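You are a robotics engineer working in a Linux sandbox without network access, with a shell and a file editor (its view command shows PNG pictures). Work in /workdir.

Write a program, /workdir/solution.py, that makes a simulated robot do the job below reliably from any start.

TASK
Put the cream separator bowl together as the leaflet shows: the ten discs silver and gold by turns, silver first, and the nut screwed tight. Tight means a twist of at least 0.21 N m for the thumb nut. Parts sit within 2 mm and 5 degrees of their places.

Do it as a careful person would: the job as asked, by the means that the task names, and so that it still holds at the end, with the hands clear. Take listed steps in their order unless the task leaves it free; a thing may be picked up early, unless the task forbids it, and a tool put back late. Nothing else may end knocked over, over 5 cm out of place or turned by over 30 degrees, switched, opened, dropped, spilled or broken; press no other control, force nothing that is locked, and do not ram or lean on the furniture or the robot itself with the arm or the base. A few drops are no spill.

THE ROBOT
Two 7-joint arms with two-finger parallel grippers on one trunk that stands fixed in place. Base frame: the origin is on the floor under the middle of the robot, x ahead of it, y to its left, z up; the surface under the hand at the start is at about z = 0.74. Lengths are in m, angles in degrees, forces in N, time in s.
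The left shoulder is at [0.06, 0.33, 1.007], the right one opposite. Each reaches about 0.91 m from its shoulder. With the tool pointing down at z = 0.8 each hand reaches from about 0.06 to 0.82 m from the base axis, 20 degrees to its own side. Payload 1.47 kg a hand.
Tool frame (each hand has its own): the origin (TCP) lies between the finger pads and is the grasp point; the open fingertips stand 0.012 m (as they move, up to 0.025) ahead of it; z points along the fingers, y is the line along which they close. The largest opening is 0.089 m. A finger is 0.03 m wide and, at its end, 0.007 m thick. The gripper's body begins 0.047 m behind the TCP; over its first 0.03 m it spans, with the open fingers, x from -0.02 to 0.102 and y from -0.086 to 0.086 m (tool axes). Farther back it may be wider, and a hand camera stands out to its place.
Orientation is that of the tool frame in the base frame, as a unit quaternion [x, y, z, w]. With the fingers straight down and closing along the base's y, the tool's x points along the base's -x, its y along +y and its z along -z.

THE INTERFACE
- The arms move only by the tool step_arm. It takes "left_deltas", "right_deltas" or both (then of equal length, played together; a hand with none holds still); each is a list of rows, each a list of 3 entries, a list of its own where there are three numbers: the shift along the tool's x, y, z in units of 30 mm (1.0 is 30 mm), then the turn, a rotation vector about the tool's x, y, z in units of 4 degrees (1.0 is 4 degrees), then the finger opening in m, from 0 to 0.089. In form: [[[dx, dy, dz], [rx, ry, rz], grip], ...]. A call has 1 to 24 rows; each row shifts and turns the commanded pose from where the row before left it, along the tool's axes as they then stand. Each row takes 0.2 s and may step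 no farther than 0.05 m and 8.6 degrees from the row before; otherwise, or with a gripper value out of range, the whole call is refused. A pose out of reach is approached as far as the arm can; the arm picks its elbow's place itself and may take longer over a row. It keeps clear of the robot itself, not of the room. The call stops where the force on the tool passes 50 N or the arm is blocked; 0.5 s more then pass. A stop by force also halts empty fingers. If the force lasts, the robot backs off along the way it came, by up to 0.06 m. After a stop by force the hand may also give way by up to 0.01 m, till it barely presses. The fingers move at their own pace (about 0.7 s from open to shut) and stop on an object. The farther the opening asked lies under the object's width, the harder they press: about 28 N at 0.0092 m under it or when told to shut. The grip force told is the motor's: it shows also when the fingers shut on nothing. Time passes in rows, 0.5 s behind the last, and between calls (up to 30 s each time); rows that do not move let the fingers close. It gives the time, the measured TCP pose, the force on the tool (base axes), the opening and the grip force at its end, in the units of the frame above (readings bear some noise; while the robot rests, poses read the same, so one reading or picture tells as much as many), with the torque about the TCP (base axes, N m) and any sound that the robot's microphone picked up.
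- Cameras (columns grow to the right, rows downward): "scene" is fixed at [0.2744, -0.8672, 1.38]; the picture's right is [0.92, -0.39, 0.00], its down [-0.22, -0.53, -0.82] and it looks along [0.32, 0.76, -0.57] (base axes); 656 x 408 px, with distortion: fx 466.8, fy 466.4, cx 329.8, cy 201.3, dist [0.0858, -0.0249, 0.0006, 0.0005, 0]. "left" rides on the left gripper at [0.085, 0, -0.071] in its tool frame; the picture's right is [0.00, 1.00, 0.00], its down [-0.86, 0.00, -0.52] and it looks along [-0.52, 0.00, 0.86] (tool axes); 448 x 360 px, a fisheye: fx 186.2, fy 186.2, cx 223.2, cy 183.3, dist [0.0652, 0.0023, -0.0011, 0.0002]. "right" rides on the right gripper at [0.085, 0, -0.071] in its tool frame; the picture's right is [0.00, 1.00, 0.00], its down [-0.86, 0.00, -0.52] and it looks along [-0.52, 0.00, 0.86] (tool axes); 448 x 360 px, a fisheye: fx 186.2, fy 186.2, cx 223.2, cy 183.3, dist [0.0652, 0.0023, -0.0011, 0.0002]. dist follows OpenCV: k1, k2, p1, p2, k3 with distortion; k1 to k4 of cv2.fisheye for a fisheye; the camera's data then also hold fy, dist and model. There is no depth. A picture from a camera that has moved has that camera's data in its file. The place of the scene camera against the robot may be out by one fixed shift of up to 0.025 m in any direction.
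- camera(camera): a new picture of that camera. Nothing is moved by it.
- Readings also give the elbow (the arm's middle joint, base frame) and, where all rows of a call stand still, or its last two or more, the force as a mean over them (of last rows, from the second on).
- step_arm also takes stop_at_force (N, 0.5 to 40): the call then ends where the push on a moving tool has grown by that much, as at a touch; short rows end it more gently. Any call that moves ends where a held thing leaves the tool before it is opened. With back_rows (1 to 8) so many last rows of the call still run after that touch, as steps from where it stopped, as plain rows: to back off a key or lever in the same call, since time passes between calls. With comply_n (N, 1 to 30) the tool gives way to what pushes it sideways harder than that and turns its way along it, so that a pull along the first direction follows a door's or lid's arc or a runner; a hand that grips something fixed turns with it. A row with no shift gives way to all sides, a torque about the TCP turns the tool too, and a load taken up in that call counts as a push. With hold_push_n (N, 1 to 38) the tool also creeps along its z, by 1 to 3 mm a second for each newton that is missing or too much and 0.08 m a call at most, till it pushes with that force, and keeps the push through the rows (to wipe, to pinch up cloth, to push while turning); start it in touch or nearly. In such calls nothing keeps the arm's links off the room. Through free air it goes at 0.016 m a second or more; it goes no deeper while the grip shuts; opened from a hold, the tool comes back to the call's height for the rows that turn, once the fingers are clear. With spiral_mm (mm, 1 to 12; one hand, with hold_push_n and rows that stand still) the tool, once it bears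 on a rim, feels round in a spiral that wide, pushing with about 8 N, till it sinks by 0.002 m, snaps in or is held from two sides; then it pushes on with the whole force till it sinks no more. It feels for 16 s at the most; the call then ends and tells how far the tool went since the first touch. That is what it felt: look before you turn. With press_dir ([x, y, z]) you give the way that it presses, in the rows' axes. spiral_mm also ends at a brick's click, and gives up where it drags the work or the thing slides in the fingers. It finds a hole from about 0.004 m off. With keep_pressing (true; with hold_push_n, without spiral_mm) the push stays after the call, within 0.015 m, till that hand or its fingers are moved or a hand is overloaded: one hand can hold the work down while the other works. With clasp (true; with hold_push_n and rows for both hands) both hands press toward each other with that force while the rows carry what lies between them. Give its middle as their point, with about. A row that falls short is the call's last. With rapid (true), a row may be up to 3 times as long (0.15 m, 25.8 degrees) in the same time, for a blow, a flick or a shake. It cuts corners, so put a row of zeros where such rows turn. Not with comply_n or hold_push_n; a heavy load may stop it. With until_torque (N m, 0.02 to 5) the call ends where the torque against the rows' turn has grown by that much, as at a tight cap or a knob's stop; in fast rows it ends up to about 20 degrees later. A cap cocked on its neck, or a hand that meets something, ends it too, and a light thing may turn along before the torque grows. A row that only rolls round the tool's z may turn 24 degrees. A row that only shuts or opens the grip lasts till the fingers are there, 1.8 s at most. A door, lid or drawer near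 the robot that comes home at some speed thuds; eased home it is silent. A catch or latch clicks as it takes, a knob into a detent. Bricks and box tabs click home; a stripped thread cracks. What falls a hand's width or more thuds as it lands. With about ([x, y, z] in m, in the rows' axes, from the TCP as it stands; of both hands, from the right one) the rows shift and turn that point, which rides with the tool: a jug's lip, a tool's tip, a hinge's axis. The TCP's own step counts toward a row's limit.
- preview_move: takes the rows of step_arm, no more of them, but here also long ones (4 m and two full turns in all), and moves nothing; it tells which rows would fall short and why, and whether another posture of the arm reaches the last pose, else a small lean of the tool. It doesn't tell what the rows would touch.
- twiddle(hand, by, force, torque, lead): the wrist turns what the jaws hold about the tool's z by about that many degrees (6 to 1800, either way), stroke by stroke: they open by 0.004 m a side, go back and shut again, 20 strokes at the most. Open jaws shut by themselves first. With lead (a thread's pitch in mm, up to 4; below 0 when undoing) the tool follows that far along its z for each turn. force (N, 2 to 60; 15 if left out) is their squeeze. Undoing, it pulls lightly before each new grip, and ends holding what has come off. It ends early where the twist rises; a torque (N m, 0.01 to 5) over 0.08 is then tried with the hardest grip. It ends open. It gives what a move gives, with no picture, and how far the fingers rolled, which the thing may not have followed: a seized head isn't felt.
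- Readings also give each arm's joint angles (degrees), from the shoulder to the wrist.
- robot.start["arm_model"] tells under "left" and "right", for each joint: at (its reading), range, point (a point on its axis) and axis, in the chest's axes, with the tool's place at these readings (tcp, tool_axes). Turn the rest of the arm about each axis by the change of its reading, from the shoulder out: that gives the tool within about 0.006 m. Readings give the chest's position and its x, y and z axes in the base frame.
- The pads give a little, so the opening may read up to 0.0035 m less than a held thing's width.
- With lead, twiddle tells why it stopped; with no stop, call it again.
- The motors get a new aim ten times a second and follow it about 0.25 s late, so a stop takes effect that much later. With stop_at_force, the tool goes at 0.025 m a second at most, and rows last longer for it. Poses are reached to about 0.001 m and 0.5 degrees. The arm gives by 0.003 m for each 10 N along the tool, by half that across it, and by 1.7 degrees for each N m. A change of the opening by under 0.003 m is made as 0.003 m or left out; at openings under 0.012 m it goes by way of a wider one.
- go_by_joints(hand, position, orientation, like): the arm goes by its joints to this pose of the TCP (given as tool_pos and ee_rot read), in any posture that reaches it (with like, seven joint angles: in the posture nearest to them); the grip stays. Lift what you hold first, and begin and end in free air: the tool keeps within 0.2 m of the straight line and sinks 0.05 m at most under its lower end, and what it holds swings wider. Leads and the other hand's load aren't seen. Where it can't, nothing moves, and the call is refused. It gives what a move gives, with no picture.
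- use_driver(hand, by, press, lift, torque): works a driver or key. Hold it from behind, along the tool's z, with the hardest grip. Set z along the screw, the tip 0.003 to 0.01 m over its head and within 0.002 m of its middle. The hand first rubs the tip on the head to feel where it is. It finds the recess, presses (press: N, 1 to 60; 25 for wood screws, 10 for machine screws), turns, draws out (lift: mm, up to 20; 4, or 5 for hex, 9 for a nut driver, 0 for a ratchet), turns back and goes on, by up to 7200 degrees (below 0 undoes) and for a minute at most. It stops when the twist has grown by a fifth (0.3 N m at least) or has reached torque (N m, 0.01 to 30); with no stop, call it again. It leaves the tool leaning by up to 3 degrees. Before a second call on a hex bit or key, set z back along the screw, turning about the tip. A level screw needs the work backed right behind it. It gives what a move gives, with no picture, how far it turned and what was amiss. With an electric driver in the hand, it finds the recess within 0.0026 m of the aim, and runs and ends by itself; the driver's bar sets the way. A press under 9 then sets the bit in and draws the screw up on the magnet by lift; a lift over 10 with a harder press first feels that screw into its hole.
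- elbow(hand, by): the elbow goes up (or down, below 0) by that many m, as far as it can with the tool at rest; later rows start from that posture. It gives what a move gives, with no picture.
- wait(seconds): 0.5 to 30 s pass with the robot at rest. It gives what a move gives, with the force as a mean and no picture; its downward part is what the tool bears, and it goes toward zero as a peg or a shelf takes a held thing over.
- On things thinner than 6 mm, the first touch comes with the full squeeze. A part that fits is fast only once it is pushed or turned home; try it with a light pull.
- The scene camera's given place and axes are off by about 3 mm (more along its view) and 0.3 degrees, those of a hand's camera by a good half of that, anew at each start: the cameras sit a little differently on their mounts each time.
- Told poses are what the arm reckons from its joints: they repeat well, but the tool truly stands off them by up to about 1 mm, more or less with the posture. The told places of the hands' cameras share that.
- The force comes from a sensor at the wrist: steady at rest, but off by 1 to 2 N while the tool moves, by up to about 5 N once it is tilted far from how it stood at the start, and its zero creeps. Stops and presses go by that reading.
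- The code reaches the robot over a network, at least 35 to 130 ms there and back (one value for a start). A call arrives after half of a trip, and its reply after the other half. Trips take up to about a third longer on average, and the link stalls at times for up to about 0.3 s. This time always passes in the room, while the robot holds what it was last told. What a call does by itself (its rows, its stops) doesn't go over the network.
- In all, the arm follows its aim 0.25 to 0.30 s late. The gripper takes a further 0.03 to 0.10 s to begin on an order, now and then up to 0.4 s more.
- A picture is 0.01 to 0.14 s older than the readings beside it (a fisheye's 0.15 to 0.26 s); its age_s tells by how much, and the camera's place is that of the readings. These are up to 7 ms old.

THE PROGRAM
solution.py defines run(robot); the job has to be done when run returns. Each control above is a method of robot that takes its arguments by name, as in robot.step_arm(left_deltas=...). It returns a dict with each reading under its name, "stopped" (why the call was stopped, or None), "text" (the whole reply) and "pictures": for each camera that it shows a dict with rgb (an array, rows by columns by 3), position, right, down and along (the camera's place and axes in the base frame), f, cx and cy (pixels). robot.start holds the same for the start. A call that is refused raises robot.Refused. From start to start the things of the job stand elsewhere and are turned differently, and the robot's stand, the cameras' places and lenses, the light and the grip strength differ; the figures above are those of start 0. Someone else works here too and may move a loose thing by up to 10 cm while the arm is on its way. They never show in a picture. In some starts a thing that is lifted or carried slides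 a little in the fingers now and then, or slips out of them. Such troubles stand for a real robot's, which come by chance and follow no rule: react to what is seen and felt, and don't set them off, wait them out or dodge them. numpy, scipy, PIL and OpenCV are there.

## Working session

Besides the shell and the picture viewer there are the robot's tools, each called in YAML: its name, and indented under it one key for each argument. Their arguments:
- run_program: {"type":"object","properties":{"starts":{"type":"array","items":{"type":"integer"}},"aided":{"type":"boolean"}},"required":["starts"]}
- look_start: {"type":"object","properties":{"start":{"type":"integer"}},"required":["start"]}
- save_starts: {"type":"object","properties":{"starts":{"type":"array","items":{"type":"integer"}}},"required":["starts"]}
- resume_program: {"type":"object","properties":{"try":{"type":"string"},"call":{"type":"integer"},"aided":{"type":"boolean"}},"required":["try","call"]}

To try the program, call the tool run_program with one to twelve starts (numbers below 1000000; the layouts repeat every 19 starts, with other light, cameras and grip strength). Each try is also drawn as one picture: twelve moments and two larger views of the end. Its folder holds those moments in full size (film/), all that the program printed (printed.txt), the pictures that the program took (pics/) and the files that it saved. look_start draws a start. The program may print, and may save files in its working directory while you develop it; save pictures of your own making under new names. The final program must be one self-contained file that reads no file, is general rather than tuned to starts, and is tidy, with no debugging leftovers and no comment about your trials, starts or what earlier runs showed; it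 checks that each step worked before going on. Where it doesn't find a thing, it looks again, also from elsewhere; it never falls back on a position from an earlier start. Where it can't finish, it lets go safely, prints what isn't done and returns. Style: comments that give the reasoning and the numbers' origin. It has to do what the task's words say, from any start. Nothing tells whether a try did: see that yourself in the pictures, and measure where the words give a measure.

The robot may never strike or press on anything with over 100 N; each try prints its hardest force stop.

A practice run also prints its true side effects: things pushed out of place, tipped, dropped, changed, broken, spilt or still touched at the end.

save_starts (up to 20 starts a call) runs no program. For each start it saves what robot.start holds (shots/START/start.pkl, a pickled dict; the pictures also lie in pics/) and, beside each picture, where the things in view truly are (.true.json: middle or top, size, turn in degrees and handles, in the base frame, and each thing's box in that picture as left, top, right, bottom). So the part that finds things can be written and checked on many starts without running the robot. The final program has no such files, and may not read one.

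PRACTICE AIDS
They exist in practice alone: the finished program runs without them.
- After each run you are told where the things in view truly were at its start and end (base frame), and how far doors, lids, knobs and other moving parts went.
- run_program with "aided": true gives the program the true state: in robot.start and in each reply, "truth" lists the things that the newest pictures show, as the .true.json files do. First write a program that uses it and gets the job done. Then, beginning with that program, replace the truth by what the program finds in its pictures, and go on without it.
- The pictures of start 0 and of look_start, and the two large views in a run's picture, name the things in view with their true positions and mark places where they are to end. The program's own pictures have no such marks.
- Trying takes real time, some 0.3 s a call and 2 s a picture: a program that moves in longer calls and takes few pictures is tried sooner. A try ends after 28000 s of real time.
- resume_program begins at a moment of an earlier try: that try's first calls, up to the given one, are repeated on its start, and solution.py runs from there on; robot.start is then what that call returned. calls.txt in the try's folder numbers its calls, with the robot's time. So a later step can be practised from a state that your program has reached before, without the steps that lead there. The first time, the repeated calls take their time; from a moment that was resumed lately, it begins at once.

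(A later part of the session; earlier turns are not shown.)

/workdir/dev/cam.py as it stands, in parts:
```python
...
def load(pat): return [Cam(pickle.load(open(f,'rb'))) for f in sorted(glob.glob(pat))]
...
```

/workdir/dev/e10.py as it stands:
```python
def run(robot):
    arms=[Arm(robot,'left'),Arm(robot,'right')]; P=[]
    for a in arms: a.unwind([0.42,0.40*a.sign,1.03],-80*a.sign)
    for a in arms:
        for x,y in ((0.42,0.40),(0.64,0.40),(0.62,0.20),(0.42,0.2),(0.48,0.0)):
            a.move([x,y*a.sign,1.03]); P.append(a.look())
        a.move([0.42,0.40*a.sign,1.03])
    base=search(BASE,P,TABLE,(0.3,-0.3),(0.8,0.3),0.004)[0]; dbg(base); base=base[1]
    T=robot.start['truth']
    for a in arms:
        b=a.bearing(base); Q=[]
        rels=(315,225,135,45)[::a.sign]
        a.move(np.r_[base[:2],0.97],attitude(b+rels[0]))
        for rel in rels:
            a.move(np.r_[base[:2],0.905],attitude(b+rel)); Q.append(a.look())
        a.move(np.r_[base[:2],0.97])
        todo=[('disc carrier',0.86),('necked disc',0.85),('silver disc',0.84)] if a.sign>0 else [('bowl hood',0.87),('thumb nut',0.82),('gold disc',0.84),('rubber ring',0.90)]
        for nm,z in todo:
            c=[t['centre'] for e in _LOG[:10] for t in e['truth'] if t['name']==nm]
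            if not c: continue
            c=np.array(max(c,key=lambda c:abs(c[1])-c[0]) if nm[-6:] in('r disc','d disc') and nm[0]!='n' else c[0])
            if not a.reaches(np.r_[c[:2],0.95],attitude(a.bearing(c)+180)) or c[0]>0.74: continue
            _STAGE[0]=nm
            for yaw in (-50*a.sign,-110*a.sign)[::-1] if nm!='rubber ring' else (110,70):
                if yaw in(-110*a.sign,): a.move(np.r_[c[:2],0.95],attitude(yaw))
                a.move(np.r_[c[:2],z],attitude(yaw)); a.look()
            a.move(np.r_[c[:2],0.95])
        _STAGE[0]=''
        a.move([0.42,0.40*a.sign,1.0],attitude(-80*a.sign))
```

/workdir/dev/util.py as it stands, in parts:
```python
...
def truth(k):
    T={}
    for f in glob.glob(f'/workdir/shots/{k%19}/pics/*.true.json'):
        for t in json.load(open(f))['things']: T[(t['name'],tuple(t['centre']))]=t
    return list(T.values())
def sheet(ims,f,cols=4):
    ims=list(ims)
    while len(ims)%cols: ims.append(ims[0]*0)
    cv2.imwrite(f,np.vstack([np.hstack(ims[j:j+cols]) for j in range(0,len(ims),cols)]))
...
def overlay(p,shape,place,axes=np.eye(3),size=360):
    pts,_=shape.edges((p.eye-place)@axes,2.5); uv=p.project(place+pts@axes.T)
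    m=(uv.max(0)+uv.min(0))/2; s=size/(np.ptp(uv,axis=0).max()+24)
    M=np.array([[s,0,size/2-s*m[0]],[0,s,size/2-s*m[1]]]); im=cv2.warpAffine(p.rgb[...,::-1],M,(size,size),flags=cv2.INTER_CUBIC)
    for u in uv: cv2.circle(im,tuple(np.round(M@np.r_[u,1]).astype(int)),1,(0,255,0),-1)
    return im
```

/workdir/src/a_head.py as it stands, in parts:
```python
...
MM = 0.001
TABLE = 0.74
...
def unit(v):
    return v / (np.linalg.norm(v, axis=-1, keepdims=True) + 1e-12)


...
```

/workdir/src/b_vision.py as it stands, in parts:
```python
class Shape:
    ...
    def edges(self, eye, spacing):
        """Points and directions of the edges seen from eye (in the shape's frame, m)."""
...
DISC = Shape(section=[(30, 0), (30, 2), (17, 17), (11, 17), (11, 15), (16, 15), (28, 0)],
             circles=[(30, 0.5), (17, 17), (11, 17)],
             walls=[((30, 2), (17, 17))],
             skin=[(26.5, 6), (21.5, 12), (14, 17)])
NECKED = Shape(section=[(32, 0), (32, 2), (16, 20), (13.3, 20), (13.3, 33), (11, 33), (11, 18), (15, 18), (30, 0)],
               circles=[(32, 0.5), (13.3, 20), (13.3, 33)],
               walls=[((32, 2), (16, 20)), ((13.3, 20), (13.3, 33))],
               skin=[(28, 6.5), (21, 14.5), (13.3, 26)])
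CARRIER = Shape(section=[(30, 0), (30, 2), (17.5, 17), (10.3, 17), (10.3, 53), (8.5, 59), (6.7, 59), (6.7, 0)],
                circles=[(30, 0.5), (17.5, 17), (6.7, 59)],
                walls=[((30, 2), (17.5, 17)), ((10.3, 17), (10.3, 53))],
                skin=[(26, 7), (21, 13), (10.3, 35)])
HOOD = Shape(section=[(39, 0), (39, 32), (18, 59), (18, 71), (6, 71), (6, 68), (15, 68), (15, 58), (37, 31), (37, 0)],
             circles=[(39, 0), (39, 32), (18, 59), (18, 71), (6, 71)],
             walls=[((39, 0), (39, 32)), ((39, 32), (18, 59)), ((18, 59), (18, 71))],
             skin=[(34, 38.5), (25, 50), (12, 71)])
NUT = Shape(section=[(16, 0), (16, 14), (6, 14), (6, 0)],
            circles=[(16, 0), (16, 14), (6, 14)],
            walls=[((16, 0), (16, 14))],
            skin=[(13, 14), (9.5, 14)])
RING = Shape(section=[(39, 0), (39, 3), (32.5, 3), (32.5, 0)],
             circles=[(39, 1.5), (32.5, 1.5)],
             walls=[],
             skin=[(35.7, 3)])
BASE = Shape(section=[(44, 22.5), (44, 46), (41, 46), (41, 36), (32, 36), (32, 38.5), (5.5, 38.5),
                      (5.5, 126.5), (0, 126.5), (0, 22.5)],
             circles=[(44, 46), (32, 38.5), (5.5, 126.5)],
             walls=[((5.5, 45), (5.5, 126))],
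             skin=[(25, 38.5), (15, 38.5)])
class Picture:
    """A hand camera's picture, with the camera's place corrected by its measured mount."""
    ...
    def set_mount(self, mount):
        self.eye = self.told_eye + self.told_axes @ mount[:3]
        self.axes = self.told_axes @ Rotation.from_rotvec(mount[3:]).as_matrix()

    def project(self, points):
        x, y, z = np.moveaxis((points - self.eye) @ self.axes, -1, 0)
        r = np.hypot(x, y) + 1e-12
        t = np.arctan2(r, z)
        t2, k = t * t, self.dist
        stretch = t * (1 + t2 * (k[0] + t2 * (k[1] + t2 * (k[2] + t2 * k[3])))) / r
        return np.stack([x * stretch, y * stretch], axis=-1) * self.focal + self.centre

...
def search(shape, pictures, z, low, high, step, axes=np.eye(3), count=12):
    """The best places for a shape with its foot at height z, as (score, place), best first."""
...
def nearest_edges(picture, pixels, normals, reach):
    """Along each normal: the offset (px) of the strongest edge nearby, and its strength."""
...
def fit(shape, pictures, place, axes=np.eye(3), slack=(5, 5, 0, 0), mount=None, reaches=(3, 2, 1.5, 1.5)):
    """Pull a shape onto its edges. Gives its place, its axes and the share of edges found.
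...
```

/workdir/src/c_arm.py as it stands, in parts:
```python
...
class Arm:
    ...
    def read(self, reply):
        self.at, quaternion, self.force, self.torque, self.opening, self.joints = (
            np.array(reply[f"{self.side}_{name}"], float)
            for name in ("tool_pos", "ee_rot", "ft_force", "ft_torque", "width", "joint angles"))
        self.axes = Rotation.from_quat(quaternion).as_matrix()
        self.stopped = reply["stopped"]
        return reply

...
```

```bash
cd /workdir; cat runs/015*/log.txt | cut -c1-200
cat >> dev/util.py <<'E'
def loadrun(d,mounted=False,keep=lambda e:True):
    L=pickle.load(open(d+'/log.pkl','rb')); P=[]; J={}
    for f in sorted(glob.glob(d+'/pics/*.json')):
        if 'true' in f or 'scene' in f: continue
        j=json.load(open(f)); J.setdefault((f.split('_')[-1][:-5],tuple(j['position'])),[]).append((f,j))
    for e in L:
        c=J[(e['cam'],tuple(np.round(e['told'],4).tolist()))]; f,j=c.pop(0) if len(c)>1 else c[0]
        if not keep(e): continue
        j=dict(j); j['rgb']=cv2.imread(f[:-5]+'.png')[...,::-1].copy()
        p=Picture(j,e['tool'],e['opening'],e['mount'] if mounted else np.zeros(6)); p.e=e; p.hand=e['cam']; p.table_tone=e['tone']; p.file=f[:-5]+'.png'; P.append(p)
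    return P
E
cat > /tmp/a.py <<'E'
exec(open('dev/util.py').read())
ims=[]
for d in sorted(glob.glob('runs/01[45]_*')):
    P=loadrun(d); b=search(BASE,P[:10],TABLE,(0.4,-0.2),(0.7,0.2),0.004)[0][1]
    for h in('left','right'):
        Q=[p for p in P[10:] if p.hand==h and p.e['stage']=='']
        m=np.zeros(6); at,_,sc=fit(BASE,Q,b,slack=(5,5,0,0),mount=m,reaches=(6,5,4,3,2,1.5,1.5))
        per=[fit(BASE,[p],at,reaches=(2,1.5,1.5))[0]-at for p in Q]
        print(d[-2:],h[0],np.round(at[:2]*1000,1),round(sc,2),np.round(m[:3]*1000,1),np.round(np.degrees(m[3:]),2),np.round(np.array(per)[:,:2].ravel()*1000,1))
        if d[-2:] in('29','31','33','36'): ims+=[overlay(p,BASE,at) for p in Q[::2]]
sheet(ims,'v/a.png',4)
E
python /tmp/a.py
```

```text
[  34   48.3] (np.float64(0.477307990733636), array([0.608, 0.052, 0.74 ]))
[  90  150.5] cpu 3.6195
[  34   46.6] (np.float64(0.5010565136677653), array([ 0.56, -0.1 ,  0.74]))
[  98  156.5] cpu 3.8213
[  34   46.5] (np.float64(0.5133948402028505), array([ 0.512, -0.148,  0.74 ]))
[ 114  177.2] cpu 4.1364
[  34   45.9] (np.float64(0.4178621085028222), array([ 0.508, -0.052,  0.74 ]))
[ 122  185.2] cpu 4.1811
[  34   48.5] (np.float64(0.4467076608604575), array([ 0.56 , -0.052,  0.74 ]))
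[ 106  171.6] cpu 3.9947
[  34   49.0] (np.float64(0.4743235831701399), array([5.60000000e-01, 2.77555756e-16, 7.40000000e-01]))
[  90  149.4] cpu 3.6284
[  34   48.8] (np.float64(0.4807104984536409), array([5.60000000e-01, 2.77555756e-16, 7.40000000e-01]))
[ 106  172.8] cpu 3.7011
29 l [559.9  -1.3] 0.65 [-1.3  1.7  2.4] [0.5  0.03 0.03] [-0.  -0.3  0.   0.   0.2 -0.2 -0.1  0.4]
29 r [560.2  -0.7] 0.65 [-0.8  2.1  0.4] [ 0.35 -0.17 -0.09] [ 0.2 -0.3 -0.1 -0.  -0.1 -0.1  0.1  0.3]
30 l [610.7  51.5] 0.67 [ 1.3  3.  -3.4] [ 0.43  0.03 -0.01] [ 0.  -0.2  0.1  0.1 -0.  -0.2  0.   0.2]
30 r [610.7  50.9] 0.63 [-0.   1.2  3.3] [0.41 0.08 0.05] [ 0.  -0.1  0.1 -0.  -0.1  0.1  0.2  0.1]
31 l [558.4 -98.6] 0.67 [-1.   1.8  2.6] [ 0.23 -0.02  0.01] [-0.  -0.   0.1  0.  -0.  -0.   0.   0. ]
31 r [559.3 -99.3] 0.67 [ 0.2  2.7 -0.6] [0.58 0.08 0.04] [ 0.   0.  -0.   0.   0.  -0.1 -0.1 -0. ]
32 l [ 509.5 -147.9] 0.68 [-2.1  3.2  2.7] [0.58 0.05 0.07] [-0.1 -0.1  0.3 -0.1 -0.   0.3 -0.1  0. ]
32 r [ 510.1 -148.7] 0.66 [ 1.7  2.2 -1.6] [0.58 0.12 0.04] [ 0.   0.1  0.  -0.   0.   0.  -0.  -0. ]
33 l [508.1 -49.8] 0.65 [0.6 0.6 1.1] [0.05 0.15 0.08] [ 0.   0.1 -0.   0.  -0.1 -0.   0.1 -0.1]
33 r [509.3 -49.1] 0.66 [ 0.9  2.4 -0.6] [0.52 0.14 0.07] [ 0.1 -0.   0.  -0.1 -0.1  0.1  0.1  0. ]
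34 l [560.7 -50.6] 0.65 [-0.5  0.5 -0.5] [ 0.33 -0.02 -0.01] [-0.1 -0.1  0.2 -0.   0.   0.   0.1  0.2]
34 r [560.5 -50.4] 0.64 [2.2 1.6 0.1] [0.53 0.09 0.01] [-0.1  0.  -0.   0.1  0.1 -0.1 -0.1 -0. ]
36 l [559.2   1.2] 0.7 [ 1.1  1.5 -1.5] [0.44 0.1  0.04] [ 0.  -0.1 -0.  -0.   0.1 -0.  -0.1  0.1]
36 r [559.7   1. ] 0.64 [0.8 1.1 2.5] [ 0.61  0.03 -0.  ] [ 0.1 -0.1  0.1 -0.1 -0.2 -0.1  0.1  0.2]
37 l [ 5.61e+02 -2.00e-01] 0.66 [ 0.3  1.9 -3. ] [0.31 0.09 0.04] [ 0.  -0.2  0.   0.1 -0.1 -0.1  0.1  0. ]
37 r [ 5.605e+02 -5.000e-01] 0.68 [-0.4  2.8  0.1] [0.45 0.04 0.03] [ 0.1 -0.1 -0.1 -0.  -0.1 -0.  -0.   0.1]
```

View /workdir/v/a.png

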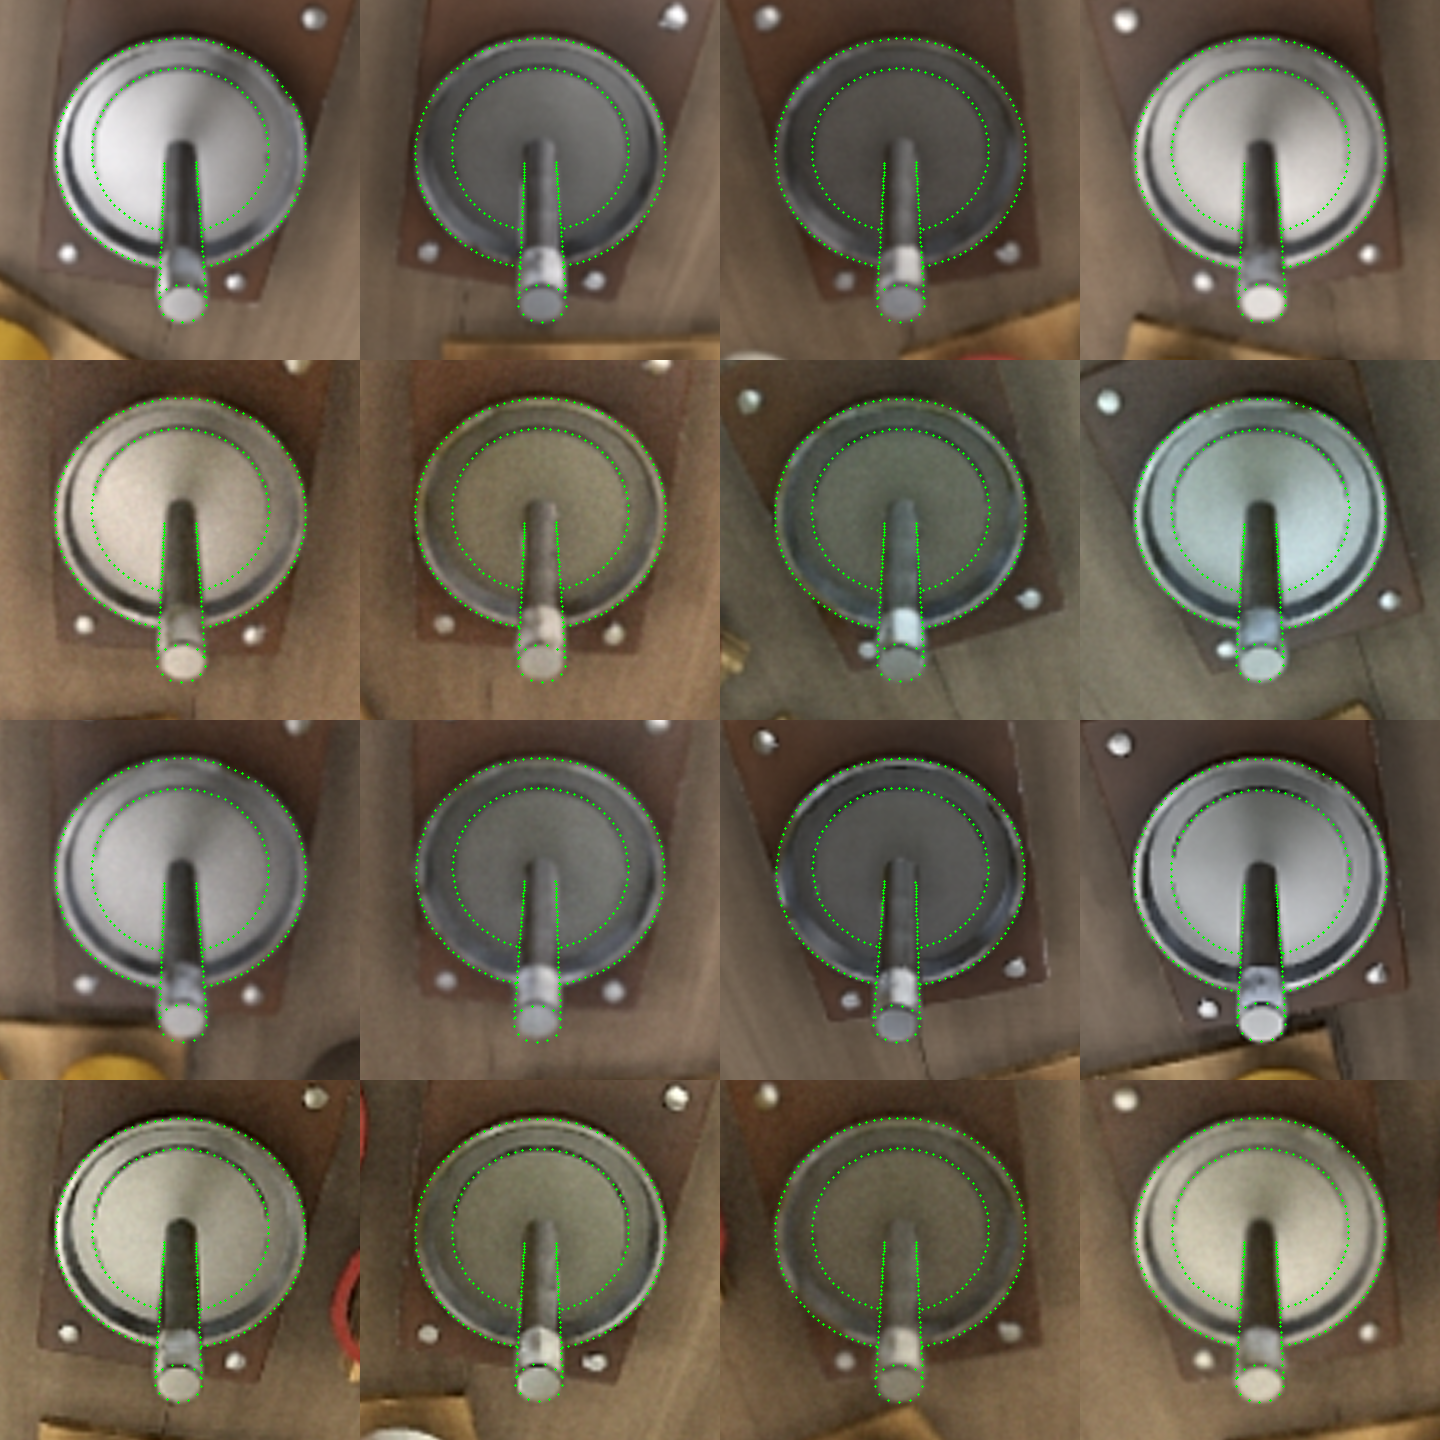

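```bash
cd /workdir; cat > dev/learn.py <<'E'
exec(open('dev/util.py').read())
SH={'':(BASE,.74),'disc carrier':(CARRIER,.74),'necked disc':(NECKED,.761),'silver disc':(DISC,.763),'gold disc':(DISC,.763),'bowl hood':(HOOD,.74),'thumb nut':(NUT,.74),'rubber ring':(RING,.756)}
NAME={id(BASE):'BASE',id(CARRIER):'CARRIER',id(NECKED):'NECKED',id(DISC):'DISC',id(HOOD):'HOOD',id(NUT):'NUT',id(RING):'RING'}
inst=[];mounts=[]
for d in sorted(glob.glob('runs/01[45]_*')):
    P=loadrun(d); b=search(BASE,P[:10],TABLE,(0.4,-0.2),(0.7,0.2),0.004)[0][1]; T=truth(int(d.split('start')[1]))
    for h in('left','right'):
        Q=[p for p in P[10:] if p.hand==h]; m=np.zeros(6)
        at,_,sc=fit(BASE,[p for p in Q if p.e['stage']==''],b,slack=(5,5,0,0),mount=m,reaches=(6,5,4,3,2,1.5,1.5)); mounts.append(m)
        for st in set(p.e['stage'] for p in Q):
            R=[p for p in Q if p.e['stage']==st]; sh,z=SH[st]
            for p in R: p.set_mount(m)
            pl=at if st=='' else fit(sh,R,np.r_[R[0].tool[0][:2],z],reaches=(4,3,2,1.5))[0]
            inst.append(dict(sh=sh,pics=R,at=pl,m=len(mounts)-1,st=st,d=d,tr=min(T,key=lambda t:np.hypot(*(t['centre'][:2]-pl[:2]))+(t['name']!=st))['centre']))
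shapes=list({id(i['sh']):i['sh'] for i in inst}.values()); off={};k=0
for s in shapes: off[id(s)]=k; k+=2*len(s.circles)+2*len(s.walls); s.c0=np.array(s.circles,float); s.w0=np.array(s.walls,float).reshape(-1,2,2)
NM=k; x=np.zeros(NM); N=NM+6*len(mounts)+3*len(inst); dz=np.zeros(len(inst))
sig=np.r_[np.full(NM,1.0),np.tile([1.7]*3+[0.17]*3,len(mounts)),np.tile([10,10,0.4],len(inst))]
for it in range(8):
    H=np.diag(1/sig**2); cur=np.r_[x,np.ravel([np.r_[m[:3]*1000,np.degrees(m[3:])] for m in mounts]),np.ravel([[0,0,z] for z in dz])]; g=cur/sig**2; stat={}
    for ii,I in enumerate(inst):
        sh=I['sh'];m=mounts[I['m']]
        for p in I['pics']:
            p.set_mount(m); pts,al=sh.edges(p.eye-I['at'],1.5); ids=sh.ids; W=I['at']+pts; uv=p.project(W); ok=p.read(p.free,uv)>.99
            pts,al,ids,W,uv=pts[ok],al[ok],ids[ok],W[ok],uv[ok]
            n=unit(p.project(W+al*MM)-uv)[:,::-1]*[-1,1]; o,s=nearest_edges(p,uv,n,1.5); e=-o; w=np.clip(s/15,0,1)**2/(1+(e/0.6)**2)
            G=np.stack([((p.project(W+v*1e-5)-uv)*n).sum(1)/1e-2 for v in np.eye(3)],1); J=np.zeros((len(e),N))
            J[:,NM+6*len(mounts)+3*ii:][:,:3]=G
            for j in range(6):
                dm=np.zeros(6); dm[j]=1e-5; p.set_mount(m+dm); J[:,NM+6*I['m']+j]=((p.project(W)-uv)*n).sum(1)/(1e-2 if j<3 else np.degrees(1e-5))
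            p.set_mount(m); rad=(G[:,:2]*unit(pts[:,:2])).sum(1); o0=off[id(sh)]
            for j in range(len(sh.circles)): q=ids==j; J[q,o0+2*j]=rad[q]; J[q,o0+2*j+1]=G[q,2]
            for j,wl in enumerate(sh.walls):
                q=ids==100+j; u=(pts[q,2]/MM-wl[0][1])/(wl[1][1]-wl[0][1]); J[q,o0+2*len(sh.circles)+2*j]=rad[q]*(1-u); J[q,o0+2*len(sh.circles)+2*j+1]=rad[q]*u
            for j in set(ids): q=ids==j; stat.setdefault((id(sh),j),[]).append(np.c_[e[q],np.clip(s[q]/15,0,1)])
            c=np.flatnonzero(np.abs(J).sum(0)); Jc=J[:,c]; H[np.ix_(c,c)]+=(Jc.T*w)@Jc; g[c]+=(Jc.T*w)@e
    st=-np.linalg.solve(H,g); x+=st[:NM]
    for j,m in enumerate(mounts): s=st[NM+6*j:][:6]; m+=np.r_[s[:3]/1000,np.radians(s[3:])]
    for j,I in enumerate(inst): s=st[NM+6*len(mounts)+3*j:][:3]; I['at']=I['at']+s/1000; dz[j]+=s[2]
    for s in shapes:
        o=off[id(s)]; s.circles=(s.c0+x[o:o+s.c0.size].reshape(-1,2)).tolist(); w=s.w0.copy(); w[:,:,0]+=x[o+s.c0.size:][:2*len(w)].reshape(-1,2); s.walls=w.tolist()
M=np.array([np.r_[m[:3]*1000,np.degrees(m[3:])] for m in mounts]); print('mount mean',M.mean(0).round(2),'sd',M.std(0).round(2))
for s in shapes:
    print(NAME[id(s)],'circles',np.round(s.circles,1).tolist(),'walls',np.round(s.walls,1).tolist())
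    print('    ',[(int(j),round(float(np.median(np.abs(np.vstack(v)[:,0]))),2),round(float(np.vstack(v)[:,1].mean()),2)) for (i,j),v in sorted(stat.items()) if i==id(s)])
    E=np.array([np.r_[(I['at'][:2]-I['tr'][:2])*1000,dz[j]] for j,I in enumerate(inst) if I['sh'] is s]); print('     vs truth',len(E),E.mean(0).round(2),E.std(0).round(2))
ims=[]
for st in SH:
    for I in [I for I in inst if I['st']==st][:2]: ims.append(overlay(I['pics'][0],I['sh'],I['at']))
sheet(ims,'v/a.png',4)
E
time python dev/learn.py
```

```text
mount mean [ 0.13  0.46 -0.16  0.    0.06  0.04] sd [1.11 0.6  1.82 0.06 0.06 0.03]
BASE circles [[44.2, 46.2], [30.8, 37.3], [4.9, 126.2]] walls [[[5.5, 45.0], [5.7, 126.0]]]
     [(0, 0.12, 0.97), (1, 0.19, 0.59), (2, 0.21, 0.96), (100, 0.38, 0.86)]
     vs truth 16 [-9.923e+01 -3.640e+00 -1.000e-02] [53.31 66.7   0.23]
CARRIER circles [[30.1, 1.4], [16.8, 16.8], [6.1, 58.8]] walls [[[30.0, 2.0], [17.5, 17.0]], [[10.0, 17.0], [10.5, 53.0]]]
     [(0, 0.1, 0.96), (1, 0.21, 0.48), (2, 0.14, 1.0), (101, 0.28, 0.65)]
     vs truth 6 [-0.42  0.1   0.01] [1.12 1.1  0.11]
DISC circles [[29.9, 1.2], [17.0, 17.1], [10.9, 17.0]] walls [[[30.0, 2.0], [17.0, 17.0]]]
     [(0, 0.2, 0.87), (1, 0.17, 0.8), (2, 0.26, 0.97)]
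     vs truth 16 [-0.23  0.25  0.01] [0.82 0.89 0.18]
NECKED circles [[31.9, 0.7], [13.5, 19.7], [13.7, 33.1]] walls [[[32.0, 2.0], [16.0, 20.0]], [[13.1, 20.0], [13.3, 33.0]]]
     [(0, 0.15, 1.0), (1, 0.24, 0.48), (2, 0.19, 0.85), (101, 0.39, 0.67)]
     vs truth 5 [-0.13 -0.15 -0.  ] [1.18 0.98 0.13]
HOOD circles [[38.3, -2.2], [39.2, 34.7], [18.2, 58.5], [18.5, 69.2], [6.3, 70.6]] walls [[[37.5, 0.0], [39.0, 32.0]], [[39.0, 32.0], [18.0, 59.0]], [[16.7, 59.0], [18.5, 71.0]]]
     [(0, 0.42, 0.29), (1, 0.16, 0.68), (2, 0.18, 0.95), (3, 0.22, 0.87), (4, 0.14, 1.0), (100, 0.2, 0.91), (102, 0.16, 0.96)]
     vs truth 5 [ 0.09 -0.07 -0.06] [0.4  0.71 0.05]
NUT circles [[15.6, -0.0], [15.6, 13.6], [5.9, 13.8]] walls [[[15.4, 0.0], [15.6, 14.0]]]
     [(0, 0.14, 0.73), (1, 0.12, 0.95), (2, 0.12, 1.0), (100, 0.19, 0.95)]
     vs truth 5 [-0.07 -0.09 -0.02] [0.43 0.7  0.16]
RING circles [[39.4, 1.9], [32.9, 1.2]] walls []
     [(0, 0.12, 1.0), (1, 0.18, 1.0)]
     vs truth 2 [-0.31  1.18  0.01] [0.19 0.04 0.08]
real	0m29.119s
user	0m25.861s
sys	0m1.109s
```

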